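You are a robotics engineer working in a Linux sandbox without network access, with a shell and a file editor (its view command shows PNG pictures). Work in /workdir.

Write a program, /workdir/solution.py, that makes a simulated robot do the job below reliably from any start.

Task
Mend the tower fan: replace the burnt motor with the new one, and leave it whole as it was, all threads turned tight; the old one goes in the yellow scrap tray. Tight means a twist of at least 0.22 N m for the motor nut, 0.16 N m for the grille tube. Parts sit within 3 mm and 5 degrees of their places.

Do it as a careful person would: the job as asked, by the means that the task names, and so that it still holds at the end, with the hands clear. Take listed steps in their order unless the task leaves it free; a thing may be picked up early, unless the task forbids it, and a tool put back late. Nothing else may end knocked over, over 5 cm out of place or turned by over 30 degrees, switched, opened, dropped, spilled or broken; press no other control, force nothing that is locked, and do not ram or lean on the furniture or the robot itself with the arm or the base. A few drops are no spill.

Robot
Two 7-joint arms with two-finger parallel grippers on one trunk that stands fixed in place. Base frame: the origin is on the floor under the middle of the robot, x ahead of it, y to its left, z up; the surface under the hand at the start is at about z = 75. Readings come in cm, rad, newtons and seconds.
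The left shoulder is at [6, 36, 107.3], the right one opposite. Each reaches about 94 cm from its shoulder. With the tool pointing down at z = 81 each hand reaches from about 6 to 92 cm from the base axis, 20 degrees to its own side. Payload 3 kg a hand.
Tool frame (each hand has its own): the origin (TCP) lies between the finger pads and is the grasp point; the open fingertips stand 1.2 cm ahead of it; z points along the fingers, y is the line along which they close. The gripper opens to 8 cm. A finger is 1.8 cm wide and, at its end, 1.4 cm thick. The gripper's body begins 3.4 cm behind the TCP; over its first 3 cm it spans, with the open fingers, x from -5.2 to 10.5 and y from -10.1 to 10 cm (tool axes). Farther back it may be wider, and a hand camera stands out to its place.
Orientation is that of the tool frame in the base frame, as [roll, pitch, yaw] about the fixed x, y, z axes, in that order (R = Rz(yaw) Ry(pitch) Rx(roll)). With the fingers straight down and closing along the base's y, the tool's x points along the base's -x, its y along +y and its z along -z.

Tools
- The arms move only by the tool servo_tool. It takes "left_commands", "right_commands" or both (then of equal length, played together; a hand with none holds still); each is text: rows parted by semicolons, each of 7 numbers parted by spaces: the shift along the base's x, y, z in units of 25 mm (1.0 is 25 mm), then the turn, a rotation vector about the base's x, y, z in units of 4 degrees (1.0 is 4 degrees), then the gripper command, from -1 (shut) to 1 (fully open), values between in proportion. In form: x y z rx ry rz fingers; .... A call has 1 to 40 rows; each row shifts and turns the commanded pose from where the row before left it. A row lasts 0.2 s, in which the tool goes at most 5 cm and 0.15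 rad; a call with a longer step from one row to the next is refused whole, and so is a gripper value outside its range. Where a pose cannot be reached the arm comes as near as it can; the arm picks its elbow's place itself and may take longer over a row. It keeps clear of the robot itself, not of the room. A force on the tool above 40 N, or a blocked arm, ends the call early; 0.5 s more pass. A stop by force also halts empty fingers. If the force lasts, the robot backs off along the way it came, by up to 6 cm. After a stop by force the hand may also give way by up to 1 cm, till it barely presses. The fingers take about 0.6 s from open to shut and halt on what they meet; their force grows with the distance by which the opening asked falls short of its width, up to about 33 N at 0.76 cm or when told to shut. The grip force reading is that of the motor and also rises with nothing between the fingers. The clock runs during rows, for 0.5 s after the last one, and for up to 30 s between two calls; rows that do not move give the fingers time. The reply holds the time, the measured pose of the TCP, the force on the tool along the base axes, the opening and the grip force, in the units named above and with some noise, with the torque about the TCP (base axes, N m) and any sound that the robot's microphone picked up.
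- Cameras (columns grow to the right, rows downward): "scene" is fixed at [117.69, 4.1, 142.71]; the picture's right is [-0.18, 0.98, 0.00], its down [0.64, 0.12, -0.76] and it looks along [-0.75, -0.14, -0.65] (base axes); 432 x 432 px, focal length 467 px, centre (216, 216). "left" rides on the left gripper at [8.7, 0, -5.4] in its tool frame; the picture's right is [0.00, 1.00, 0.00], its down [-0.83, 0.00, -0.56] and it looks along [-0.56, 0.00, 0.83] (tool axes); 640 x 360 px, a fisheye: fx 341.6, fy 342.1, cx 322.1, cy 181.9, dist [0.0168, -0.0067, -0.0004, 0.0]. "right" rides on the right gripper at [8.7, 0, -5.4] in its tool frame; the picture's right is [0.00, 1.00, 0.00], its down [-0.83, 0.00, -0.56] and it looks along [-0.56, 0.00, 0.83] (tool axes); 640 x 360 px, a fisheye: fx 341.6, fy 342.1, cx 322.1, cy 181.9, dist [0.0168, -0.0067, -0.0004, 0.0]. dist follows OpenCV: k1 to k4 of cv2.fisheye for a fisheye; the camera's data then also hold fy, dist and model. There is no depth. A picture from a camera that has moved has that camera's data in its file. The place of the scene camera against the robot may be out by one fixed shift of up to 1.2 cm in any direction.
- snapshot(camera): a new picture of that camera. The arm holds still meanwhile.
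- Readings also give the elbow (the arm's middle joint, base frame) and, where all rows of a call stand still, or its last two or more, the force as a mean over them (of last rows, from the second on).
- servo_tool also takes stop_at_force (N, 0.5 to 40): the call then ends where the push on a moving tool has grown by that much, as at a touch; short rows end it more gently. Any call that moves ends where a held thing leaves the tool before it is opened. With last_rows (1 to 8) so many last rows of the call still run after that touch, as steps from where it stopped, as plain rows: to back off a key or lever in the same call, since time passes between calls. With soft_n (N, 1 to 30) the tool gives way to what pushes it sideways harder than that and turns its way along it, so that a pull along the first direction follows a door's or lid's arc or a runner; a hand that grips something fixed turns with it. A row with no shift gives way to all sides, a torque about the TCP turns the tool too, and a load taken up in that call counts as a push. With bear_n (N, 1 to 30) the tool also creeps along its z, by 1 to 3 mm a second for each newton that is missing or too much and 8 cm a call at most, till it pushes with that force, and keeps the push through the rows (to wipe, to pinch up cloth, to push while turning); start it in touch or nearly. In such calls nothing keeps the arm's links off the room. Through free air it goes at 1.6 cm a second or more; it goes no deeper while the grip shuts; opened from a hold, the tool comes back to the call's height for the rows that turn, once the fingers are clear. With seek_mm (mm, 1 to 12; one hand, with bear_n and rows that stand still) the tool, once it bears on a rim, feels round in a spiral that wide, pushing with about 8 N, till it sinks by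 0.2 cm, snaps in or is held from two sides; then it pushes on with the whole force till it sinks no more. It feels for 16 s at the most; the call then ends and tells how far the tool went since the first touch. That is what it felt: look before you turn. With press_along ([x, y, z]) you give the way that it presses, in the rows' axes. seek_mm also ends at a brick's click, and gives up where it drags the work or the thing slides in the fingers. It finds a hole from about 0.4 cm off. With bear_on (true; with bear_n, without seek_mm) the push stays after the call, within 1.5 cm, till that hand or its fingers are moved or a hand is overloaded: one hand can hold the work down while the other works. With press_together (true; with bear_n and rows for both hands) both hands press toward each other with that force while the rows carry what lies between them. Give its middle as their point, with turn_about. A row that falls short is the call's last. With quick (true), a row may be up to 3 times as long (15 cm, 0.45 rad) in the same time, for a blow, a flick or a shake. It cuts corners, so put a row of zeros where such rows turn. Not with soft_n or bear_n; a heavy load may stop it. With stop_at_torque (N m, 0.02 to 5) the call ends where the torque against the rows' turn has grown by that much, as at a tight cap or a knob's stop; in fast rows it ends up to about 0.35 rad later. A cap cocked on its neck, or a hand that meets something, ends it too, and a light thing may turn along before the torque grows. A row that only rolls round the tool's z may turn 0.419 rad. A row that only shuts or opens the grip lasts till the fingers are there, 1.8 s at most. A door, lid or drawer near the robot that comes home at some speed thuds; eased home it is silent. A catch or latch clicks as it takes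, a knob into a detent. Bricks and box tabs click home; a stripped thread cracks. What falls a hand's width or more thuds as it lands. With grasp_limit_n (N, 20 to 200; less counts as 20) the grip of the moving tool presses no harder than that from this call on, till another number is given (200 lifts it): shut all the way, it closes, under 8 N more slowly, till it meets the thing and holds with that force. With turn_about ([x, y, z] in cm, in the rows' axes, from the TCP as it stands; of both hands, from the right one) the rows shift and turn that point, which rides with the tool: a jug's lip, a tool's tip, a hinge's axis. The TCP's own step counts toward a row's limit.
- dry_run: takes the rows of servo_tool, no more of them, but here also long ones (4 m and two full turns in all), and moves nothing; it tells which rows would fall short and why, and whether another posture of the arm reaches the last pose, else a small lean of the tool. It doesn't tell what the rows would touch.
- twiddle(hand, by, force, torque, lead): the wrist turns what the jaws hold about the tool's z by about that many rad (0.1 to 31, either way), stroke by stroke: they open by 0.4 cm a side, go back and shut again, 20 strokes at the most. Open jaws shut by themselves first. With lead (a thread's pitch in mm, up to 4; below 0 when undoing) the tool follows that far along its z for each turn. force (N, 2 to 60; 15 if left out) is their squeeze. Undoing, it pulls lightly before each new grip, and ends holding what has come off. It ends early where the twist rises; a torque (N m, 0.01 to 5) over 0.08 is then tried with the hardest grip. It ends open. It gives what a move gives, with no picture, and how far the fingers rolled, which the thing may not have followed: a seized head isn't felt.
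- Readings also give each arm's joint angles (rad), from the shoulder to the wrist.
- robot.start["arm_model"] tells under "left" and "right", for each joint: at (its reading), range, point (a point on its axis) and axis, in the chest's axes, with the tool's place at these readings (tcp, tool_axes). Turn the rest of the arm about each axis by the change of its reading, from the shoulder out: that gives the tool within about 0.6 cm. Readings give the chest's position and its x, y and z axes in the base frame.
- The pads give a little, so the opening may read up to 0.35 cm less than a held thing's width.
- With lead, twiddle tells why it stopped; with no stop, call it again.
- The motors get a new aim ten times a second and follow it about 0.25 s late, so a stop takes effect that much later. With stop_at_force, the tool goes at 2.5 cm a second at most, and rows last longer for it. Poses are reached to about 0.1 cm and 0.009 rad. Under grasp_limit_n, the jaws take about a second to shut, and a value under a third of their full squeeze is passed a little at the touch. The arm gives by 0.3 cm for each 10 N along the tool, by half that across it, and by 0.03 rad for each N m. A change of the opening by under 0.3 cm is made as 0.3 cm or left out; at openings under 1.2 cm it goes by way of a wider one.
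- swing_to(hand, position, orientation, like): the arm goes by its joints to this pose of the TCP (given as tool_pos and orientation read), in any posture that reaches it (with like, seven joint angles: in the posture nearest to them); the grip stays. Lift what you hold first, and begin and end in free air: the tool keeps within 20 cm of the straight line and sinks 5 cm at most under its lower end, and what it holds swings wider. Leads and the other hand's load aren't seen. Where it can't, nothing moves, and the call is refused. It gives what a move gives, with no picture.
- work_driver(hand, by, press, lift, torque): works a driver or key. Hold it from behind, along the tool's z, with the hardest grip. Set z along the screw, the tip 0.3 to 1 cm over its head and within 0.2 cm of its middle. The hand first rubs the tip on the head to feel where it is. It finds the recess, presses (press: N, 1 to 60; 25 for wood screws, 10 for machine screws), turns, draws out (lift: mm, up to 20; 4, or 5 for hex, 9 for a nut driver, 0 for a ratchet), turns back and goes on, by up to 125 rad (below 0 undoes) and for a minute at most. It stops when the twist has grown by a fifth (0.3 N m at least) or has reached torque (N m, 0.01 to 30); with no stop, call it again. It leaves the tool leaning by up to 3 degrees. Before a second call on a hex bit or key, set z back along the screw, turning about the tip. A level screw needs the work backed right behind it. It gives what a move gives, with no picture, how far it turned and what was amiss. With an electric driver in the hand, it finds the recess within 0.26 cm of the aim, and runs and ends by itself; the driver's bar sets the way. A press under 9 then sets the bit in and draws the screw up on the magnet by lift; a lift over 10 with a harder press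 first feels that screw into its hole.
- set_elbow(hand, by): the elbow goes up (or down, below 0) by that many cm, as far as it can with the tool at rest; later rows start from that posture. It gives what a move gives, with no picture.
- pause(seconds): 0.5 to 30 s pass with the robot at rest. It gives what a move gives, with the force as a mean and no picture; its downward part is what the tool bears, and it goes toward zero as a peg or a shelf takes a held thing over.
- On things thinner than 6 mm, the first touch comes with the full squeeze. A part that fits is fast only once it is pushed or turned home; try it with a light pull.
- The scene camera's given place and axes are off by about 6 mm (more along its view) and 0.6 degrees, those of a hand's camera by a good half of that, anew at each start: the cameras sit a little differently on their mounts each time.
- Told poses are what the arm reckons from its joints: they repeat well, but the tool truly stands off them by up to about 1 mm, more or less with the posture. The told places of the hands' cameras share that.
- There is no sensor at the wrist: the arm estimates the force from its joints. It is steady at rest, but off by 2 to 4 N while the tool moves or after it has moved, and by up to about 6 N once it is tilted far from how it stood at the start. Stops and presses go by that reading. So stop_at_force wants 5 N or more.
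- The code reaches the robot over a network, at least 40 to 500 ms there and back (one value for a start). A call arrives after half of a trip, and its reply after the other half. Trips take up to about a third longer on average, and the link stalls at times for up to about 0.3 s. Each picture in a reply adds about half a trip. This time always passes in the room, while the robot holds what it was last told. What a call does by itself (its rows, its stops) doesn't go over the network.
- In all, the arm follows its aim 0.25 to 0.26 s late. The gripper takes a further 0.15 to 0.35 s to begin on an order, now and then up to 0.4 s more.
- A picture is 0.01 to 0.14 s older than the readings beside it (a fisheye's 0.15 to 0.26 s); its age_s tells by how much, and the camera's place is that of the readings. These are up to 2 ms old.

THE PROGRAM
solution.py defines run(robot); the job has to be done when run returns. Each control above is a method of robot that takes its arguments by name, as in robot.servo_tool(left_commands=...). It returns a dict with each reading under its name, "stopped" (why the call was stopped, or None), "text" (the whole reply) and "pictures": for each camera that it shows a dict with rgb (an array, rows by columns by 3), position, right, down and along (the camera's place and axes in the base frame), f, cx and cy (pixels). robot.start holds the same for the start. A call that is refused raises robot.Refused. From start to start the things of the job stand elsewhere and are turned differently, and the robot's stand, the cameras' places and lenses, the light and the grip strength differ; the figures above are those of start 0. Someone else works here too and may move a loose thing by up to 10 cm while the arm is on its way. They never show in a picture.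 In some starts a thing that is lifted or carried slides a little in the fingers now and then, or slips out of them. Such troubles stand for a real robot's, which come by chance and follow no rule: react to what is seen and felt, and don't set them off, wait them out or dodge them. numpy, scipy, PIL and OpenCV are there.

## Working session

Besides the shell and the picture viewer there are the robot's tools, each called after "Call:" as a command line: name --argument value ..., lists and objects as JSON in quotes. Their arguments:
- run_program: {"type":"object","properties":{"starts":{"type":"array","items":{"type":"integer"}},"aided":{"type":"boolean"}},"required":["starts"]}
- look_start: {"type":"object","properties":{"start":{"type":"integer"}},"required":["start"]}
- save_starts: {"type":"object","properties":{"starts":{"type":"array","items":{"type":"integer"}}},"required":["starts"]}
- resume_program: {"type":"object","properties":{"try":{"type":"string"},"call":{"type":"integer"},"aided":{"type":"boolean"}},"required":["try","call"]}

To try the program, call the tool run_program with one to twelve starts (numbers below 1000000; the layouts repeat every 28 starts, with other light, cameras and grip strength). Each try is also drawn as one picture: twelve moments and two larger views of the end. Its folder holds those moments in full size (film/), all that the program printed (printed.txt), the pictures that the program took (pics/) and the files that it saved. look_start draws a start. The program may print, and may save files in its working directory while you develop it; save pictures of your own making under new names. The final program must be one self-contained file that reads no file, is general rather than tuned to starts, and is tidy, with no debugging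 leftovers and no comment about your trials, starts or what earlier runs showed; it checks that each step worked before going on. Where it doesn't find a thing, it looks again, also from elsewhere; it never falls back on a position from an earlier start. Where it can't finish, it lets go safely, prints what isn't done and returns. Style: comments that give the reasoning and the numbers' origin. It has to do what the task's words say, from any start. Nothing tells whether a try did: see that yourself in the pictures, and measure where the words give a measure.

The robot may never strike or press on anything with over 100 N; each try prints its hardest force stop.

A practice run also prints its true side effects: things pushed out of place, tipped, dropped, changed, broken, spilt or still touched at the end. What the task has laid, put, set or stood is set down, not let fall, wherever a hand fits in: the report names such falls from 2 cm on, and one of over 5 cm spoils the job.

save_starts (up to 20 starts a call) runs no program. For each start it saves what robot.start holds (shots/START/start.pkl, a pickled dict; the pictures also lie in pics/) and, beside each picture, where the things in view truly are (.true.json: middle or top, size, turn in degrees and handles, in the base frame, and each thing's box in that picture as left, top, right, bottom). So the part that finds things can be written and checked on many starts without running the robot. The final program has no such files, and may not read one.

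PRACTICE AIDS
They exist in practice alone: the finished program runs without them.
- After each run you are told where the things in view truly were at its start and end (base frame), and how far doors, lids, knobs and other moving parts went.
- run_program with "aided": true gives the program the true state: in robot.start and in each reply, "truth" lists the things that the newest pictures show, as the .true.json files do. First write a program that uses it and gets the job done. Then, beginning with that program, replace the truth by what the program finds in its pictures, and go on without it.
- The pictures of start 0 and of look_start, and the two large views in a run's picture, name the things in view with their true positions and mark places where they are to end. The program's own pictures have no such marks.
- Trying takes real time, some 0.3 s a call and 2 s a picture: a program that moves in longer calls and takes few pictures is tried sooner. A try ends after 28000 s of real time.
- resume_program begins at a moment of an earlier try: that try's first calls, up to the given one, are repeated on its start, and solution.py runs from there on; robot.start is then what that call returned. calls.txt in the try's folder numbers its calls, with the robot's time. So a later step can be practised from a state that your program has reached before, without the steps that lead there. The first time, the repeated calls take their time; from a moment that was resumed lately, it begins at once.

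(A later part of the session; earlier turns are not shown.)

```bash
cd /workdir && ls -la . src dev && wc -l src/* dev/wrap.py && cat build.sh
```

```text
.:
total 144
drwxr-xr-x  9 agent agent  4096 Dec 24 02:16 .
drwxr-xr-x 22 root  root   4096 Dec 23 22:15 ..
-rwxr-xr-x  1 agent agent   238 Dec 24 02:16 build.sh
drwxr-xr-x  2 agent agent  4096 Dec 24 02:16 dev
-rw-r--r--  1 agent agent  4894 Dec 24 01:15 lib0.py
-rwxr-xr-x  1 agent agent    58 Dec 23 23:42 mk.sh
-rw-r--r--  1 agent agent   613 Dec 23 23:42 mont.py
-rw-r--r--  1 agent agent   844 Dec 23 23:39 ov.py
drwxr-xr-x  2 agent agent  4096 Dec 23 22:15 pics
drwxr-xr-x 22 agent agent  4096 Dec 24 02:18 runs
drwxr-xr-x 42 agent agent  4096 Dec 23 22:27 shots
-rw-r--r--  1 agent agent 75119 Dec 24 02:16 solution.py
drwxr-xr-x  2 agent agent  4096 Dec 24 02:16 src
drwxr-xr-x  3 agent agent  4096 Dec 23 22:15 start0
drwxr-xr-x  3 agent agent  4096 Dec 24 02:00 v

dev:
total 60
drwxr-xr-x 2 agent agent 4096 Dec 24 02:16 .
drwxr-xr-x 9 agent agent 4096 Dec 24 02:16 ..
-rw-r--r-- 1 agent agent 4415 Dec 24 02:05 bundle.py
-rw-r--r-- 1 agent agent  196 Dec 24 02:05 cam1.pkl
-rw-r--r-- 1 agent agent 2582 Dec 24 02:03 col.py
-rw-r--r-- 1 agent agent 1054 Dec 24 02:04 col2.py
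-rw-r--r-- 1 agent agent 1319 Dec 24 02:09 core.py
-rw-r--r-- 1 agent agent  712 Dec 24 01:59 core0.py
-rw-r--r-- 1 agent agent 5061 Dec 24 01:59 old_shape.py
-rw-r--r-- 1 agent agent  878 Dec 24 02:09 t1.py
-rw-r--r-- 1 agent agent 1221 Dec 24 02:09 t2.py
-rw-r--r-- 1 agent agent 1277 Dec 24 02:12 t3.py
-rw-r--r-- 1 agent agent 3969 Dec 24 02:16 wrap.py

src:
total 92
drwxr-xr-x 2 agent agent  4096 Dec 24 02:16 .
drwxr-xr-x 9 agent agent  4096 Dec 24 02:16 ..
-rw-r--r-- 1 agent agent  2028 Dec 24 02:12 00_head.py
-rw-r--r-- 1 agent agent  6092 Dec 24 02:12 10_parts.py
-rw-r--r-- 1 agent agent  5154 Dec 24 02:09 20_view.py
-rw-r--r-- 1 agent agent  8997 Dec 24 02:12 25_fit.py
-rw-r--r-- 1 agent agent  6287 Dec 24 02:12 30_arm.py
-rw-r--r-- 1 agent agent 10546 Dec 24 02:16 40_room.py
-rw-r--r-- 1 agent agent 32046 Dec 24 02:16 50_job.py
   60 src/00_head.py
  117 src/10_parts.py
   95 src/20_view.py
  181 src/25_fit.py
  150 src/30_arm.py
  209 src/40_room.py
  651 src/50_job.py
   56 dev/wrap.py
 1519 total
#!/bin/bash
# build.sh [dev]
cd /workdir; cat src/*.py > solution.py; [ "$1" = dev ] && cat dev/wrap.py >> solution.py; python3 -m py_compile solution.py; python3 -m pyflakes solution.py 2>/dev/null; rm -rf __pycache__; wc -l solution.py
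```

```bash
cd /workdir && cat src/00_head.py src/10_parts.py src/20_view.py src/25_fit.py
```

```text
"""Mend the tower fan.

From the bottom up the fan is: base, motor, sleeve, motor nut (threaded), blower drum and grille
tube (threaded).  The bearing plate and the top cap stay on the tube.  One hand takes the parts
off and stands them on the table, swaps the motors and builds the fan up again.  The base is
loose, so the hand presses it on the table while it turns a thread.

Everything is found with the hand cameras and looked at again just before it is touched, after
it is lifted and after it is let go.  Lengths are in cm, angles in degrees, forces in N.
"""
from dataclasses import dataclass, field, replace
from functools import cached_property

import cv2
import numpy as np
from scipy.spatial.transform import Rotation

TABLE = 75.0                                # height of the table top, from the robot's description
UP = np.array([0.0, 0.0, 1.0])


class Unfinished(Exception):
    """The job cannot be taken any further."""


def unit(v):
    v = np.asarray(v, float)
    return v / np.linalg.norm(v, axis=-1, keepdims=True)


def apart(a, b):
    """The level distance between points."""
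    return np.linalg.norm(np.asarray(a)[..., :2] - np.asarray(b)[..., :2], axis=-1)


def frame_about(axis):
    """A rotation whose third column is the given axis."""
    x = unit(np.cross([0, 1, 0] if abs(axis[1]) < 0.9 else [1, 0, 0], axis))
    return np.column_stack([x, np.cross(axis, x), axis])


def ring_points(radius, height, angles):
    return np.stack(np.broadcast_arrays(radius * np.cos(angles), radius * np.sin(angles), height), -1)


def circle(count):
    return np.linspace(0, 2 * np.pi, count, endpoint=False)


def grid(*axes):
    return np.stack(np.meshgrid(*axes, indexing="ij"), -1).reshape(-1, len(axes)).astype(float)


def disc_points(centre, radius, step):
    """A level grid of points round a centre."""
    offsets = step * np.arange(-int(radius / step), int(radius / step) + 1)
    points = grid(offsets, offsets, [0])
    return centre + points[np.linalg.norm(points, axis=1) <= radius]


# ---------------------------------------------------------------- the parts

@dataclass(eq=False)
class Part:
    """A turned part.  Heights count along its axis from its underside."""
    name: str
    bodies: list                                    # convex pieces with a clear outline: (radius, height) rings
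    cores: list = field(default_factory=list)       # pieces without one: (radius, from, to)
    wall_marks: list = field(default_factory=list)  # rings where the side shows an edge
    lid_marks: list = field(default_factory=list)   # rings where an upper face does
    bands: list = field(default_factory=list)       # colours of the side: (colour, radius, from, to)
    lids: list = field(default_factory=list)        # colours of upper faces: (colour, radius, height)
    grip: float = 0.0                               # height of the TCP on the part
    width: float = 0.0                              # what the gripper reads when it holds the part
    seat: float = 0.0                               # height of its underside in the fan, over the table
    pitch: float = 0.0                              # of its thread
    turns: float = 0.0                              # from tight to free

    @cached_property
    def cylinders(self):
        return [(max(r for r, _ in body), body[0][1], body[-1][1]) for body in self.bodies] + self.cores

    @property
    def radius(self):
        return max(radius for radius, _, _ in self.cylinders)

    @property
    def height(self):
        return max(top for _, _, top in self.cylinders)

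    @cached_property
    def patches(self):
        """Sample points of each coloured face: colour, points and outward normals."""
        found = []
        for colour, radius, low, high in self.bands:
            points = np.vstack([ring_points(radius, z, circle(12)) for z in (low, high)])
            found.append((colour, points, unit(points * [1, 1, 0])))
        for colour, radius, height in self.lids:
            found.append((colour, ring_points(radius, height, circle(12)), np.tile(UP, (12, 1))))
        return found


# The profiles are measured on pictures of the parts, to about 0.05 cm.
BASE = Part("base", [[(5.19, 0.6), (5.18, 2.0), (4.95, 2.4)]], cores=[(3.3, 2.4, 3.2), (1.75, 2.4, 4.0)],
            lid_marks=[(2.9, 3.21)], bands=[("cream", 5.2, 1.0, 1.8)], lids=[("cream", 4.6, 2.6)])
SHAFT = [(0.37, 3.5), (0.37, 4.7)]
# The new motor's can mirrors the table and shows no outline below its green band.
NEW_MOTOR = Part("new motor", [[(1.21, 1.6), (1.21, 2.93)], SHAFT], cores=[(1.2, 0.0, 1.6)], lid_marks=[(1.21, 2.93)],
                 bands=[("green", 1.2, 1.85, 2.3), ("brass", 0.37, 3.9, 4.4)], lids=[("steel", 0.9, 2.93)],
                 grip=2.9, width=2.37, seat=2.6)
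OLD_MOTOR = Part("burnt motor", [[(1.21, 0.0), (1.21, 2.93)], SHAFT], wall_marks=[(1.21, 1.6), (1.21, 2.55)],
                 bands=[("burnt", 1.2, 0.3, 1.2), ("red", 1.2, 1.85, 2.3)], lids=[("burnt", 0.9, 2.93)],
                 grip=2.9, width=2.37, seat=2.6)
SLEEVE = Part("motor sleeve", [[(1.65, 0.0), (1.65, 1.56)]], lid_marks=[(1.65, 1.56), (0.46, 1.56)],
              bands=[("orange", 1.65, 0.3, 1.2)], lids=[("orange", 1.35, 1.56)], grip=1.5, width=3.26, seat=4.3)
NUT = Part("motor nut", [[(2.21, 0.0), (2.21, 3.17)]], lid_marks=[(2.21, 3.17), (0.45, 3.17)],
           bands=[("grey", 2.2, 0.5, 2.6)], lids=[("grey", 1.8, 3.17)],
           grip=2.5, width=4.37, seat=3.0, pitch=0.2, turns=3.0)
DRUM = Part("blower drum", [[(2.03, 0.0), (2.03, 8.6)]], cores=[(0.3, 8.6, 10.3)], lid_marks=[(2.03, 8.6)],
            bands=[("blue", 2.0, 0.6, 3.5), ("blue", 2.0, 5.5, 8.0)], lids=[("blue", 1.6, 8.6)],
            grip=7.6, width=4.0, seat=6.4)
# The cap would spin on the tube, so the grip is as deep as the palm allows: the pads reach the tube.
TUBE = Part("grille tube", [[(2.81, 0.0), (2.87, 12.33), (2.87, 15.05), (2.65, 15.3)]], wall_marks=[(2.87, 12.33)],
            bands=[("cream", 2.8, 0.9, 2.0), ("cream", 2.8, 11.7, 12.0), ("dark", 2.87, 12.8, 14.6)],
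            lids=[("dark", 2.2, 15.3)], grip=12.12, width=5.64, seat=2.6, pitch=0.3, turns=2.5)

# Colours as logarithms of red/green, blue/green and brightness, each less the table's value: that
# takes out the light and the camera's cast.  Middle and spread are measured on pictures.
COLOURS = {
    "table": ((0.02, -0.01, 0.0), (0.055, 0.04, 1.5)),
    "floor": ((0.06, -0.27, 0.0), (0.05, 0.04, 1.5)),
    "cream": ((0.29, -0.27, 0.3), (0.05, 0.045, 0.9)),
    "dark": ((0.20, -0.11, -0.5), (0.07, 0.05, 0.5)),
    "grey": ((0.17, -0.18, 0.0), (0.05, 0.04, 0.9)),
    "steel": ((0.22, -0.17, 0.3), (0.08, 0.08, 0.7)),
    "blue": ((-0.28, 0.38, -0.5), (0.22, 0.18, 1.5)),
    "green": ((-0.65, -0.55, -0.7), (0.45, 0.3, 1.2)),
    "brass": ((0.38, -1.10, -0.6), (0.17, 0.55, 1.0)),
    "burnt": ((0.65, -0.62, -1.7), (0.25, 0.3, 0.5)),
    "red": ((1.10, -0.35, -1.0), (0.3, 0.25, 0.9)),
    "orange": ((0.83, -0.97, -0.2), (0.17, 0.4, 1.0)),
    "yellow": ((0.50, -1.45, 0.0), (0.13, 0.5, 1.0)),
}

TRAY_HALF = np.array([7.5, 5.5])            # the tray's half length and half width
TRAY_HEIGHT, TRAY_WALL, TRAY_FLOOR = 3.5, 0.6, 0.4


@dataclass
class Pose:
    """Where a part is: the middle of its underside, and its axis."""
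    foot: np.ndarray
    axis: np.ndarray = field(default_factory=UP.copy)

    @cached_property
    def frame(self):
        return frame_about(self.axis)

    @property
    def tilt(self):
        return np.degrees(np.arccos(np.clip(self.axis[2], -1, 1)))

    def at(self, height):
        return self.foot + height * self.axis

    def place(self, local):
        return self.foot + local @ self.frame.T

    def local(self, points):
        return (points - self.foot) @ self.frame

    def nudged(self, change, axes, pivot):
        """The pose after a shift (change[:3]) and a turn about the pivot (change[3:]) along these axes."""
        spin = Rotation.from_rotvec(axes @ change[3:], degrees=True).as_matrix()
        return Pose(pivot + spin @ (self.foot - pivot) + axes @ change[:3], spin @ self.axis)


# ---------------------------------------------------------------- pictures

# The hand camera's place and axes (right, down, along) in the tool frame, as its pictures tell them.
CAMERA_POS = np.array([8.66, 0, -5.41])
CAMERA_AXES = np.array([[0, 1, 0], [-0.8268, 0, -0.5625], [-0.5625, 0, 0.8268]])
# A finger's corners in the tool frame; y counts outward from the pad's face.
FINGER = np.array([(x, y, z) for x in (-0.9, 0, 0.9) for y, z in
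                   [(0, 1.2), (1.4, 1.2), (0, -1.0), (1.55, -0.6), (2.5, -2.0), (1.6, -3.4), (3.4, -3.4)]])


def finger_points(opening, side, swell=0.0):
    points = FINGER + swell * np.sign(FINGER - [0, 1, -0.8])
    return (points + [0, opening / 2, 0]) * [1, side, 1]


def log_colours(rgb):
    logs = np.log(cv2.GaussianBlur(rgb.astype(np.float32), (0, 0), 1.0) + 3)
    return np.stack([logs[..., 0] - logs[..., 1], logs[..., 2] - logs[..., 1], logs.mean(-1)], -1)


def table_colour(rgb):
    """The colour of the table in a picture from high up, where it is the one large blue thing."""
    colours = log_colours(rgb)
    blueness = colours[..., 1] - colours[..., 0]
    return np.median(colours[blueness > np.percentile(blueness, 85) - 0.15], axis=0)


class View:
    """A hand camera's picture, with the place of the camera and of the tool that carries it."""

    def __init__(self, pic, opening, white, mount_error):
        self.pic = pic
        self.height, self.width = pic["rgb"].shape[:2]
        self.told_axes = Rotation.from_matrix([pic["right"], pic["down"], pic["along"]]).as_matrix()
        self.tool_rot = self.told_axes.T @ CAMERA_AXES
        self.tool_pos = pic["position"] - self.tool_rot @ CAMERA_POS
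        self.remount(mount_error)
        self.colours = log_colours(pic["rgb"]) - white
        self.likenesses = {}
        # Edges are measured on the square root of the brightness, so that dark parts count too.
        self.smooth = cv2.GaussianBlur(np.sqrt(pic["rgb"].astype(np.float32) + 4), (0, 0), 0.8)
        self.usable = np.zeros((self.height, self.width), np.uint8)
        self.usable[3:-3, 3:-3] = 1
        for side in (-1, 1):
            corners = self.project(self.tool_pos + finger_points(opening, side, 0.2) @ self.tool_rot.T)
            cv2.fillConvexPoly(self.usable, cv2.convexHull(corners.round().astype(np.int32)), 0)

    def remount(self, error):
        """Allow for a camera that sits off its told place by a shift and a turn (tool axes)."""
        self.eye = self.pic["position"] + self.tool_rot @ error[:3]
        self.axes = self.told_axes @ Rotation.from_rotvec(self.tool_rot @ error[3:], degrees=True).as_matrix().T

    def project(self, points):
        """Pixels of points in the base frame (OpenCV's fisheye model)."""
        c = (points - self.eye) @ self.axes.T
        rho = np.hypot(c[..., 0], c[..., 1]) + 1e-9
        theta = np.minimum(np.arctan2(rho, c[..., 2]), 1.5)
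        t2, k = theta * theta, self.pic["dist"]
        scale = theta * (1 + t2 * (k[0] + t2 * (k[1] + t2 * (k[2] + t2 * k[3])))) / rho
        return np.stack([self.pic["cx"] + self.pic["f"] * scale * c[..., 0],
                         self.pic["cy"] + self.pic["fy"] * scale * c[..., 1]], -1)

    def sample(self, colour, points):
        """How like the colour the picture is at these points (0 to 1), and whether it shows them."""
        if colour not in self.likenesses:
            middle, spread = np.float32(COLOURS[colour])
            self.likenesses[colour] = 1 / (1 + ((((self.colours - middle) / spread) ** 2).sum(-1) / 2.5) ** 3)
        rows, columns = self.indices(points)
        return self.likenesses[colour][rows, columns], self.usable[rows, columns] > 0

    def shows(self, points):
        return self.usable[self.indices(points)] > 0

    def indices(self, points):
        """Rows and columns of points; what is out of the picture lands on its unusable border."""
        pixels = self.project(points) + 0.5
        return (np.clip(pixels[..., 1], 0, self.height - 1).astype(int),
                np.clip(pixels[..., 0], 0, self.width - 1).astype(int))

    def find_edges(self, pixels, normals, reach):
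        """The clearest edge within reach pixels along each normal: its offset and strength."""
        steps = np.arange(-reach - 1, reach + 1.01, 0.5)
        at = (pixels[:, None] + steps[:, None] * normals[:, None]).astype(np.float32)
        along = np.float32(normals[:, None, ::-1] * [1, -1])
        colours = sum(cv2.remap(self.smooth, at + k * along, None, cv2.INTER_CUBIC,
                                borderMode=cv2.BORDER_REPLICATE) for k in (-1, 0, 1)) / 3
        slope = np.linalg.norm(colours[:, 2:] - colours[:, :-2], axis=2)
        before, mid, after, steps = slope[:, :-2], slope[:, 1:-1], slope[:, 2:], steps[2:-2]
        peaks = np.where((mid >= before) & (mid >= after), mid, 0)
        best = np.argmax(peaks * np.exp(-0.5 * (steps / reach) ** 2), axis=1)
        b, m, a, strength = (x[np.arange(len(best)), best] for x in (before, mid, after, peaks))
        fraction = np.clip((a - b) / np.maximum(2 * (2 * m - a - b), 1e-6), -0.5, 0.5)
        return steps[best] + 0.5 * fraction, strength


# ---------------------------------------------------------------- parts in pictures

def hidden_by(cylinders, points, eye, margin):
    """Which points the eye cannot see for the cylinders (all in the part's own axes)."""
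    way = eye - points
    a = (way[..., :2] ** 2).sum(-1) + 1e-9
    b = (way[..., :2] * points[..., :2]).sum(-1)
    rise = np.where(np.abs(way[..., 2]) < 1e-9, 1e-9, way[..., 2])
    hidden = np.zeros(a.shape, bool)
    for radius, low, high in cylinders:
        square = b * b - a * ((points[..., :2] ** 2).sum(-1) - (radius + margin) ** 2)
        root = np.sqrt(np.maximum(square, 0))
        t0, t1 = (low - margin - points[..., 2]) / rise, (high + margin - points[..., 2]) / rise
        enter = np.maximum(np.maximum((-b - root) / a, np.minimum(t0, t1)), 0)
        leave = np.minimum(np.minimum((-b + root) / a, np.maximum(t0, t1)), 1)
        hidden |= (square > 0) & (enter < leave)
    return hidden


def in_sight(view, points, others):
    """Which points are in the picture and not behind one of the other parts."""
    seen = view.shows(points)
    for part, pose in others.items():
        seen &= ~hidden_by(part.cylinders, pose.local(points), pose.local(view.eye), 0.1)
    return seen


def outline(rings, eye, spacing):
    """Points along a convex body's outline as the eye sees it, and the outline's direction there."""
    points = np.vstack([ring_points(r, z, circle(96)) for r, z in rings])
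    seen = (points - eye) @ frame_about(unit(unit(points - eye).mean(0)))
    flat = seen[:, :2] / np.maximum(seen[:, 2:], 0.1)
    order = cv2.convexHull(flat.astype(np.float32), returnPoints=False).ravel()
    order = np.append(order, order[0])
    run = np.append(0, np.cumsum(np.linalg.norm(np.diff(flat[order], axis=0), axis=1)))
    stops = np.arange(0, run[-1], spacing)
    here, ahead = (np.column_stack([np.interp(s, run, c) for c in points[order].T])
                   for s in (stops, (stops + 0.2 * spacing) % run[-1]))
    return here, unit(ahead - here + 1e-9)


def visible_edges(view, part, pose, others):
    """The part's edges that the picture should show: points and directions in its own axes."""
    eye, cylinders = pose.local(view.eye), part.cylinders
    spacing = 4 / view.pic["f"]                     # one point every four pixels
    pieces = []
    for i, rings in enumerate(part.bodies):
        points, ways = outline(rings, eye, spacing)
        rest = [c for c in cylinders[:i] + cylinders[i + 1:] if c[2] > cylinders[i][1]]
        pieces.append((points, ways, ~hidden_by(rest, points, eye, 0.08)))
    for mark in part.wall_marks + part.lid_marks:
        angles = circle(int(2 * np.pi * mark[0] / (spacing * np.linalg.norm(eye - [0, 0, mark[1]]))) + 6)
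        points = ring_points(*mark, angles)
        facing = ring_points(1, 0, angles) if mark in part.wall_marks else UP
        seen = ((unit(eye - points) * facing).sum(1) > 0.2) & ~hidden_by(cylinders, points + 0.12 * facing, eye, 0)
        pieces.append((points, ring_points(1, 0, angles + np.pi / 2), seen))
    points, ways, seen = (np.concatenate(p) for p in zip(*pieces))
    seen &= in_sight(view, pose.place(points), others)
    return points[seen], ways[seen]


class EdgeMatch:
    """The edges of a part at some pose, each paired with the clearest edge near it in the picture."""

    def __init__(self, view, part, pose, others, reach):
        self.points, ways = visible_edges(view, part, pose, others)
        pixels = view.project(pose.place(self.points))
        along = unit(view.project(pose.place(self.points + 0.02 * ways)) - pixels + 1e-9)
        self.normals = along[:, ::-1] * [1, -1]
        offsets, strength = view.find_edges(pixels, self.normals, reach) if len(pixels) else np.zeros((2, 0))
        self.targets = pixels + offsets[:, None] * self.normals
        self.weights = np.clip((strength - 0.1) / 0.4, 0, 1)     # grain stays under 0.1, outlines pass 0.5
        self.support = (self.weights * (np.abs(offsets) < 1.3)).sum() / max(len(pixels), 20)

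    def errors(self, view, pose):
        return self.weights * ((view.project(pose.place(self.points)) - self.targets) * self.normals).sum(1)


def fit_edges(scene, slack, reach):
    """The numbers x for which the parts of scene(x) lie best on the pictures' edges.

    scene(x) lists (view, part, pose, others); slack tells how far each number is likely to be from 0.
    """
    slack = np.asarray(slack, float)
    moves = np.diag(slack)[slack > 0]
    amounts = np.zeros(len(moves))
    for span in (reach, 0.7 * reach, 0.4 * reach, 3, 2):
        span = max(round(span), 2)
        matches = [EdgeMatch(*item, span) for item in scene(amounts @ moves)]

        def errors(a):
            return np.concatenate([m.errors(item[0], item[2]) for m, item in zip(matches, scene(a @ moves))])

        now = errors(amounts)
        slopes = np.column_stack([(errors(amounts + step) - now) / 1e-3 for step in 1e-3 * np.eye(len(moves))])
        change = np.zeros(len(moves))
        for _ in range(6):
            # Far misses count less.  Neighbouring points err alike, so each counts as 2 px unsure.
            weights = 0.25 / (1 + ((now + slopes @ change) / max(0.7, span / 4)) ** 2)
            change = np.linalg.solve(slopes.T @ (slopes * weights[:, None]) + np.eye(len(moves)),
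                                     -slopes.T @ (weights * now) - amounts)
        amounts += change
    return amounts @ moves


def colour_score(view, part, feet, axis, others, ground=None):
    """How well the picture's colours agree with the part standing at each of these feet (0 to 1)."""
    frame = frame_about(axis)
    eyes = ((view.eye - feet) @ frame)[:, None]
    total = weight = 0
    for colour, points, normals in part.patches:
        world = feet[:, None] + points @ frame.T
        seen = ((unit(eyes - points) * normals).sum(-1) > 0.2) & in_sight(view, world, others)
        seen &= ~hidden_by(part.cylinders, points + 0.25 * normals, eyes, 0)
        count = seen.sum(1)
        share = np.minimum(count / 3, 1)
        total = total + share * (view.sample(colour, world)[0] * seen).sum(1) / np.maximum(count, 1)
        weight = weight + share
    score = total / np.maximum(weight, 0.5 * len(part.patches))
    if ground is None:
        return score
    # The ground must show all round the part: that tells it from the drawings on the leaflet.
    rim = np.vstack([ring_points(part.radius + 0.6, z, circle(12)) for z in (0, part.height)]) @ frame.T
    world = feet[:, None] + rim
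    world[..., 2] = feet[:, None, 2] + min(rim[:, 2].min() + 0.6, 0)
    local = (world - feet[:, None]) @ frame
    seen = in_sight(view, world, others) & ~hidden_by(part.cylinders, local, eyes, 0.2)
    around = (view.sample(ground, world)[0] * seen).sum(1) / np.maximum(seen.sum(1), 6)
    return score * np.minimum(around / 0.7, 1)


@dataclass
class Sighting:
    pose: Pose
    edges: float                                    # the share of its edges that the picture shows
    colours: float

    @property
    def score(self):
        return self.edges * self.colours

    @property
    def sure(self):
        return self.edges > 0.5 and self.colours > 0.4 and self.score > 0.33


ON_GROUND = (0.7, 0.7, 0, 0, 0, 0)                  # slack of a part that stands on a known height


def measure(view, part, guess, others, slack=ON_GROUND, axes=np.eye(3), pivot=None, miss=0.5):
    """Fit the part's edges, from a guess that misses by up to so many cm."""
    pivot = guess.foot if pivot is None else pivot
    reach = np.clip(miss * view.pic["f"] / np.linalg.norm(view.eye - guess.at(part.height / 2)), 4, 16)
    change = fit_edges(lambda x: [(view, part, guess.nudged(x, axes, pivot), others)], slack, reach)
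    pose = guess.nudged(change, axes, pivot)
    return Sighting(pose, EdgeMatch(view, part, pose, others, 2).support,
                    colour_score(view, part, pose.foot[None], pose.axis, others)[0])


def best_sighting(sightings):
    """The best of the sure sightings, or None."""
    return max((s for s in sightings if s and s.sure), key=lambda s: s.score, default=None)


def search_upright(view, part, centre, radius, others, ground="table"):
    """Look for the part standing within the radius of the centre, on the centre's height."""
    step = min(part.radius / 2.5, 1.0)
    feet = disc_points(centre, radius, step)
    feet = feet[view.shows(feet) | view.shows(feet + part.height * UP)]
    scores = colour_score(view, part, feet, UP, others, ground)
    sightings = []
    while len(sightings) < 3 and scores.max(initial=0) > 0.25:
        peak = feet[np.argmax(scores)]
        near = disc_points(peak, 2.5 * step, step / 3)
        fine = colour_score(view, part, near, UP, others, ground)
        guess = near[fine >= 0.93 * fine.max()].mean(0)
        sightings.append(measure(view, part, Pose(guess), others))
        scores[(apart(feet, peak) < part.radius + 1) | (scores < 0.7 * fine.max())] = 0
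    return best_sighting(sightings)
```

```bash
cd /workdir && cat src/30_arm.py src/40_room.py
```

```text
# ---------------------------------------------------------------- the arms

DOWN = np.diag([-1.0, 1.0, -1.0])           # the tool's axes with the fingers straight down
# From the arm model: the wrist joint lies this far back from the TCP and this far off the tool's
# axis.  It gets 71.9 cm from the shoulder at the most, and is kept just short of that.
WRIST_BACK, WRIST_OFF, STRETCH = 20.7, 8.8, 71.2
# The last joint turns 164 degrees either way from a middle that lies 45 degrees to one side.
ROLL_MIDDLE, ROLL_SPAN = {"left": -45, "right": 45}, 140
ROW_SHIFT, ROW_TURN = 2.5, 4.0              # the units of servo_tool's rows


class Mishap(Exception):
    """A step went otherwise than planned; it is begun again from a new look."""


@dataclass
class Tool:
    """A pose of the tool.  Its closing direction stays level; a lean over 0 raises the camera's side."""
    pos: np.ndarray
    yaw: float
    lean: float = 0.0

    @cached_property
    def rot(self):
        yaw, lean = Rotation.from_rotvec([[0, 0, self.yaw], [0, self.lean, 0]], degrees=True).as_matrix()
        return yaw @ DOWN @ lean

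    def at_height(self, z):
        return Tool(np.append(self.pos[:2], z), self.yaw, self.lean)

    def raised(self, dz):
        return self.at_height(self.pos[2] + dz)

    def toward(self, other, share):
        return Tool(*(a + share * (b - a) for a, b in
                      [(self.pos, other.pos), (self.yaw, other.yaw), (self.lean, other.lean)]))


def tool_for(hold, foot, yaw):
    """The tool pose at which a part, held at this pose in the tool frame, stands upright on this foot."""
    lean = np.degrees(np.arctan2(hold.axis[0], -hold.axis[2]))
    return Tool(foot - Tool(foot, yaw, lean).rot @ hold.foot, yaw, lean)


class Arm:
    """One arm with its gripper and its camera."""

    def __init__(self, robot, side):
        self.robot, self.side, self.reply = robot, side, robot.start
        self.shoulder = robot.start["chest position"] + np.array(robot.start["arm_model"][side]["point"][0])
        self.asked_opening = self.opening
        self.white = table_colour(robot.start["pictures"][side]["rgb"])
        self.mount_error, self.calibrated = np.zeros(6), False

    def reading(self, name):
        return np.array(self.reply[f"{self.side}_{name}"], float)

    @property
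    def pos(self):
        return self.reading("tool_pos")

    @property
    def rot(self):
        return Rotation.from_euler("xyz", self.reading("orientation")).as_matrix()

    @property
    def opening(self):
        return float(self.reading("grip_width"))

    @property
    def tool(self):
        rot = self.rot
        return self.unwound(Tool(self.pos, *np.degrees(np.arctan2([-rot[0, 1], rot[2, 0]], [rot[1, 1], -rot[2, 2]]))))

    def outward(self, pos):
        return unit((pos - self.shoulder) * [1, 1, 0])

    def heading(self, pos):
        way = self.outward(pos)
        return np.degrees(np.arctan2(way[1], way[0]))

    def middle_yaw(self, pos):
        return self.heading(pos) + ROLL_MIDDLE[self.side]

    def unwound(self, tool):
        """The same pose, with its yaw counted the way the wrist gets there."""
        middle = self.middle_yaw(tool.pos)
        return Tool(tool.pos, middle + (tool.yaw - middle + 180) % 360 - 180, tool.lean)

    def wrist(self, tool):
        along, outward = tool.rot[:, 2], self.outward(tool.pos)
        return tool.pos - WRIST_BACK * along - WRIST_OFF * unit(outward - (outward @ along) * along)

    def spare_reach(self, tool):
        return STRETCH - np.linalg.norm(self.wrist(tool) - self.shoulder)

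    def drawn_in(self, tool):
        """The pose, brought nearer to the shoulder if it is out of reach."""
        while self.spare_reach(tool) < 0:
            tool = Tool(tool.pos - 0.5 * self.outward(tool.pos), tool.yaw, tool.lean)
        return tool

    def view(self, reply):
        return View(reply["pictures"][self.side], self.opening, self.white, self.mount_error)

    def play(self, steps, rests, **options):
        """Run rows of a shift and a rotation vector each; tells whether something stopped them."""
        rows = [np.append(step[:3] / ROW_SHIFT, step[3:] / ROW_TURN) for step in steps] + [np.zeros(6)] * rests
        texts = [" ".join(f"{v:.5f}" for v in [*row, self.asked_opening / 4 - 1]) for row in rows]
        for first in range(0, len(texts), 40):
            self.reply = self.robot.servo_tool(**{f"{self.side}_commands": ";".join(texts[first:first + 40])}, **options)
            if self.reply["stopped"]:
                if "left the tool" in self.reply["stopped"]:
                    raise Mishap("it slipped out of the fingers")
                return True
        return False

    def go(self, *stops, step=3.5):
        """Through free air from pose to pose, easing in and out of each."""
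        here, rot, steps = self.tool, self.rot, []
        for stop in map(self.unwound, stops):
            swing = np.hypot(stop.yaw - here.yaw, stop.lean - here.lean)
            count = int(max(np.linalg.norm(stop.pos - here.pos) / step, swing / 7.5) * 1.3) + 1
            pace = np.minimum(1, 0.4 * np.minimum(np.arange(count) + 1, count - np.arange(count)))
            pos = here.pos
            for share in np.cumsum(pace) / pace.sum():
                tool = here.toward(stop, share)
                steps.append(np.append(tool.pos - pos, Rotation.from_matrix(tool.rot @ rot.T).as_rotvec(degrees=True)))
                pos, rot = tool.pos, tool.rot
            here = stop
        if self.play(steps, 2):
            raise Mishap("the arm was stopped: " + self.reply["stopped"])

    def shift(self, by, step=0.5, **options):
        count = int(np.linalg.norm(by) / step) + 1
        return self.play([np.append(by, [0, 0, 0]) / count] * count, 1, **options)

    def lower_to(self, z, step=0.5, force=8):
        """Go straight down; tells whether the tool met something."""
        return self.shift((z - self.pos[2]) * UP, step, stop_at_force=force)

    def spin(self, angle, step, rests=0, **options):
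        count = int(abs(angle) / step) + 1
        return self.play([np.append([0, 0, 0], angle * UP) / count] * count, rests, **options)

    def set_opening(self, opening):
        self.asked_opening = min(opening, 8.0)
        self.play([], 1)


# ---------------------------------------------------------------- the room

def hand_body():
    """Balls (centre in the tool frame, radius) that fill the hand behind its fingers.

    The spans are those of the robot's description; the camera and the box across from it are narrow.
    """
    points = np.vstack([grid(np.linspace(-2.6, 2.6, 5), np.linspace(-10.1, 10.1, 17), [-3.4, -6, -9]),
                        grid([-5.2, -3.9], np.linspace(-3, 3, 5), [-3.4, -6.5, -10]),
                        grid(np.linspace(3.9, 10.5, 6), np.linspace(-2, 2, 4), [-3.4, -8])])
    return np.vstack([np.column_stack([points, np.zeros(len(points))]), grid([0], [0], [-12, -16, -20], [5.5])])


HAND_BODY = hand_body()
MAP_CORNER, MAP_SIZE = np.array([10, -80]), (120, 161)      # 1 cm cells over all that the arms reach


def arm_balls(arm, tool, opening):
    """Centres and radii of the balls that fill the fingers, the hand and the wrist."""
    fingers = np.vstack([finger_points(opening, side) for side in (-1, 1)])
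    centres = tool.pos + np.vstack([fingers, HAND_BODY[:, :3]]) @ tool.rot.T
    forearm = arm.wrist(tool) + np.outer([0, 8, 16], unit(0.4 * UP - arm.outward(tool.pos)))
    return np.vstack([centres, forearm]), np.concatenate([np.zeros(len(fingers)), HAND_BODY[:, 3], [7, 6, 6]])


def box_distance(beyond):
    """Signed distance to a box, from how far a point lies beyond its faces on each axis."""
    return np.linalg.norm(np.maximum(beyond, 0), axis=-1) + np.minimum(beyond.max(-1), 0)


def part_distance(part, pose, points):
    local = pose.local(points)
    out, z = np.hypot(local[:, 0], local[:, 1]), local[:, 2]
    # Pins count as 1 cm in radius, lest they pass between the points that stand for the hand.
    return np.min([box_distance(np.column_stack([out - max(radius, 1.0), np.maximum(low - z, z - high)]))
                   for radius, low, high in part.cylinders], axis=0)


@dataclass
class Tray:
    centre: np.ndarray                              # on the table
    axes: np.ndarray                                # columns: long way, short way, up

    def place(self, local):
        return self.centre + local @ self.axes.T

    def beyond_rim(self, points):
        return box_distance(np.abs((points - self.centre) @ self.axes)[..., :2] - TRAY_HALF)

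    def wall_distance(self, points):
        """Distance to its walls, which count as thicker than they are for the same reason as pins."""
        aside = np.abs(self.beyond_rim(points) + TRAY_WALL / 2) - TRAY_WALL
        return box_distance(np.column_stack([aside, points[:, 2] - TABLE - TRAY_HEIGHT]))

    def is_gone(self, view, others):
        """Whether the picture shows a good part of the place of its rim, and the rim is not there."""
        rim = grid(np.linspace(-1, 1, 9), np.linspace(-1, 1, 7))
        rim = rim[np.abs(rim).max(1) == 1] * (TRAY_HALF - 0.7)
        rim = self.place(np.column_stack([rim, np.full(len(rim), TRAY_HEIGHT - 0.3)]))
        seen = in_sight(view, rim, others)
        return seen.sum() > 10 and view.sample("yellow", rim)[0][seen].mean() < 0.75


def search_tray(view):
    """The tray, if the picture shows enough of it: its footprint is yellow at its foot and at its rim."""
    step = 0.5
    cells = grid(*(c + np.arange(0, n, step) for c, n in zip(MAP_CORNER, MAP_SIZE)), [TABLE])
    yellow = np.ones(len(cells), bool)
    for height in (0.3, TRAY_HEIGHT):
        likeness, shown = view.sample("yellow", cells + height * UP)
        yellow &= shown & (likeness > 0.4)
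    mask = yellow.reshape(int(MAP_SIZE[0] / step), -1).astype(np.uint8)
    mask = cv2.morphologyEx(cv2.morphologyEx(mask, cv2.MORPH_OPEN, np.ones((2, 2))), cv2.MORPH_DILATE, np.ones((9, 9)))
    labels = cv2.connectedComponents(mask)[1].ravel()
    yellow &= labels > 0
    if yellow.sum() * step ** 2 < 60:               # about a third of its footprint
        return None
    yellow &= labels == np.bincount(labels[yellow]).argmax()
    centre, size, angle = cv2.minAreaRect(cells[yellow, :2].astype(np.float32))
    if np.abs(np.sort(size)[::-1] - 2 * TRAY_HALF).max() > 1.5:
        return None
    angle += 90 * (size[0] < size[1])
    return Tray(np.append(centre, TABLE), Rotation.from_euler("z", angle, degrees=True).as_matrix())


class Room:
    """What is known of the table and of the things on it."""

    def __init__(self):
        self.loose = {}                             # the poses of the parts that stand by themselves
        self.stack = [OLD_MOTOR, SLEEVE, NUT, DRUM, TUBE]       # the parts on the base, from the bottom up
        self.tray = None
        self.cells = grid(*(c + np.arange(n) for c, n in zip(MAP_CORNER, MAP_SIZE)), [TABLE])
        self.table = np.zeros(len(self.cells), bool)            # where the table top has been seen
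        self.air = self.table.copy()                            # where it or the floor has: no wall, no leaflet
        self.margins, self.barred = {}, []

    def pose(self, part):
        return Pose(self.loose[BASE].foot + part.seat * UP) if part in self.stack else self.loose[part]

    def place_of(self, part):
        if part in self.stack:
            return "fan"
        return "tray" if self.tray and self.tray.beyond_rim(self.loose[part].foot) < 0 else "table"

    def remove(self, part):
        self.loose.pop(part, None)
        self.stack = [other for other in self.stack if other is not part]

    def put(self, part, pose=None):
        """Note that the part is at this pose, or else on top of the fan."""
        self.remove(part)
        if pose is None:
            self.stack.append(part)
        else:
            self.loose[part] = pose

    def fits_on_top(self, part):
        """Whether the part is the one that belongs on top of what is on the base now."""
        order = {OLD_MOTOR: 0, NEW_MOTOR: 0, SLEEVE: 1, NUT: 2, DRUM: 3, TUBE: 4}
        return BASE in self.loose and order.get(part) == sum(other is not part for other in self.stack)

    def top(self, *without):
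        """The height of the fan's highest point."""
        return TABLE + max([BASE.height] + [p.seat + p.height for p in self.stack if p not in without])

    def bar(self, spot):
        """Note that something unknown is at this spot."""
        self.barred.append(spot)

    def things(self, *without):
        parts = list(self.loose) + (self.stack if BASE in self.loose and BASE not in without else [])
        return {part: self.pose(part) for part in parts if part not in without}

    def shape(self, part):
        """The base counts with all that is on it."""
        if part is not BASE:
            return part
        extra = [(radius, p.seat + low, p.seat + high) for p in self.stack for radius, low, high in p.cylinders]
        return replace(BASE, cores=BASE.cores + extra)

    def take_in(self, view):
        """Extend the map by a picture; the place under a known thing is table too."""
        near = apart(self.cells, view.eye) < 2.0 * (view.eye[2] - TABLE)
        for colour, layer in (("table", self.table), ("floor", self.air)):
            likeness, shown = view.sample(colour, self.cells)
            layer |= near & shown & (likeness > 0.7)
        for part, pose in self.loose.items():
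            self.table |= apart(self.cells, pose.foot) < part.radius + 2
        if self.tray:
            self.table |= self.tray.beyond_rim(self.cells) < 2
        self.air |= self.table
        self.margins = {}

    def margin(self, layer, points):
        """How far the points lie inside the "table" or the "air" part of the map; below 0 outside."""
        if layer not in self.margins:
            mask = cv2.medianBlur(getattr(self, layer).reshape(MAP_SIZE).astype(np.uint8), 5)
            mask = cv2.morphologyEx(mask, cv2.MORPH_CLOSE, np.ones((5, 5)))
            inside, outside = (cv2.distanceTransform(m, cv2.DIST_L2, 5) for m in (mask, 1 - mask))
            self.margins[layer] = inside - outside
        index = np.clip(np.round(points[..., :2] - MAP_CORNER).astype(int), 0, np.subtract(MAP_SIZE, 1))
        return self.margins[layer][index[..., 0], index[..., 1]]

    def gaps(self, centres, radii, *without):
        """The least distance of these balls from each thing."""
        distances = [part_distance(part, pose, centres) for part, pose in self.things(*without).items()]
        distances += [self.tray.wall_distance(centres)] if self.tray else []
        return np.array([(d - radii).min() for d in distances] + [np.inf])

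    def elbow_room(self, points):
        """How far the points keep from the leaflet and the walls.  The leaflet leans back, so height helps."""
        return (self.margin("air", points) + 0.2 * (points[:, 2] - TABLE)).min()

    def crowding(self, arm, tool, opening):
        """How cramped the hand is at this pose: 0 in the open, infinite if it is out of reach or hits."""
        if arm.spare_reach(tool) < 0:
            return np.inf
        centres, radii = arm_balls(arm, tool, opening)
        gaps = self.gaps(centres, radii)
        if min(gaps.min(), (centres[:, 2] - radii).min() - TABLE) < 0.1:
            return np.inf
        return (np.maximum(2.5 - np.append(gaps, self.elbow_room(centres[radii == 0])), 0) ** 2).sum()

    def spots(self, part, start):
        """Costs and places to stand the part, the best first: well on the table, out of the way, near the start."""
        def berth(thing):
            """Room for the hand beside a thing: its body passes over low things, but not over tall ones."""
            return 14.5 if thing.height > 6 else 6

        cells = self.cells[(self.cells[:, :2] % 2 == 0).all(1)]
        cells = cells[self.margin("table", cells) > part.radius + 2]
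        shortfalls = [0.7 * (9 - self.margin("table", cells)), 0.7 * (12 - self.margin("air", cells))]
        free = np.ones(len(cells), bool)
        for other, pose in self.loose.items():
            if other is not part:
                gap = part_distance(other, pose, cells + 1.5 * UP) - part.radius
                wanted = max(berth(part) - other.radius, berth(other) - part.radius, 5)
                shortfalls.append(wanted - gap)
                free &= gap > 2
        gap = self.tray.beyond_rim(cells) - part.radius
        shortfalls.append(max(berth(part) - 3, 5) - gap)
        free &= gap > 2
        for spot in self.barred:
            free &= apart(cells, spot) > part.radius + 6
        costs = (np.maximum(shortfalls, 0) ** 2).sum(0) + 0.1 * apart(cells, start)
        return sorted(zip(costs[free], cells[free]), key=lambda option: option[0])
```

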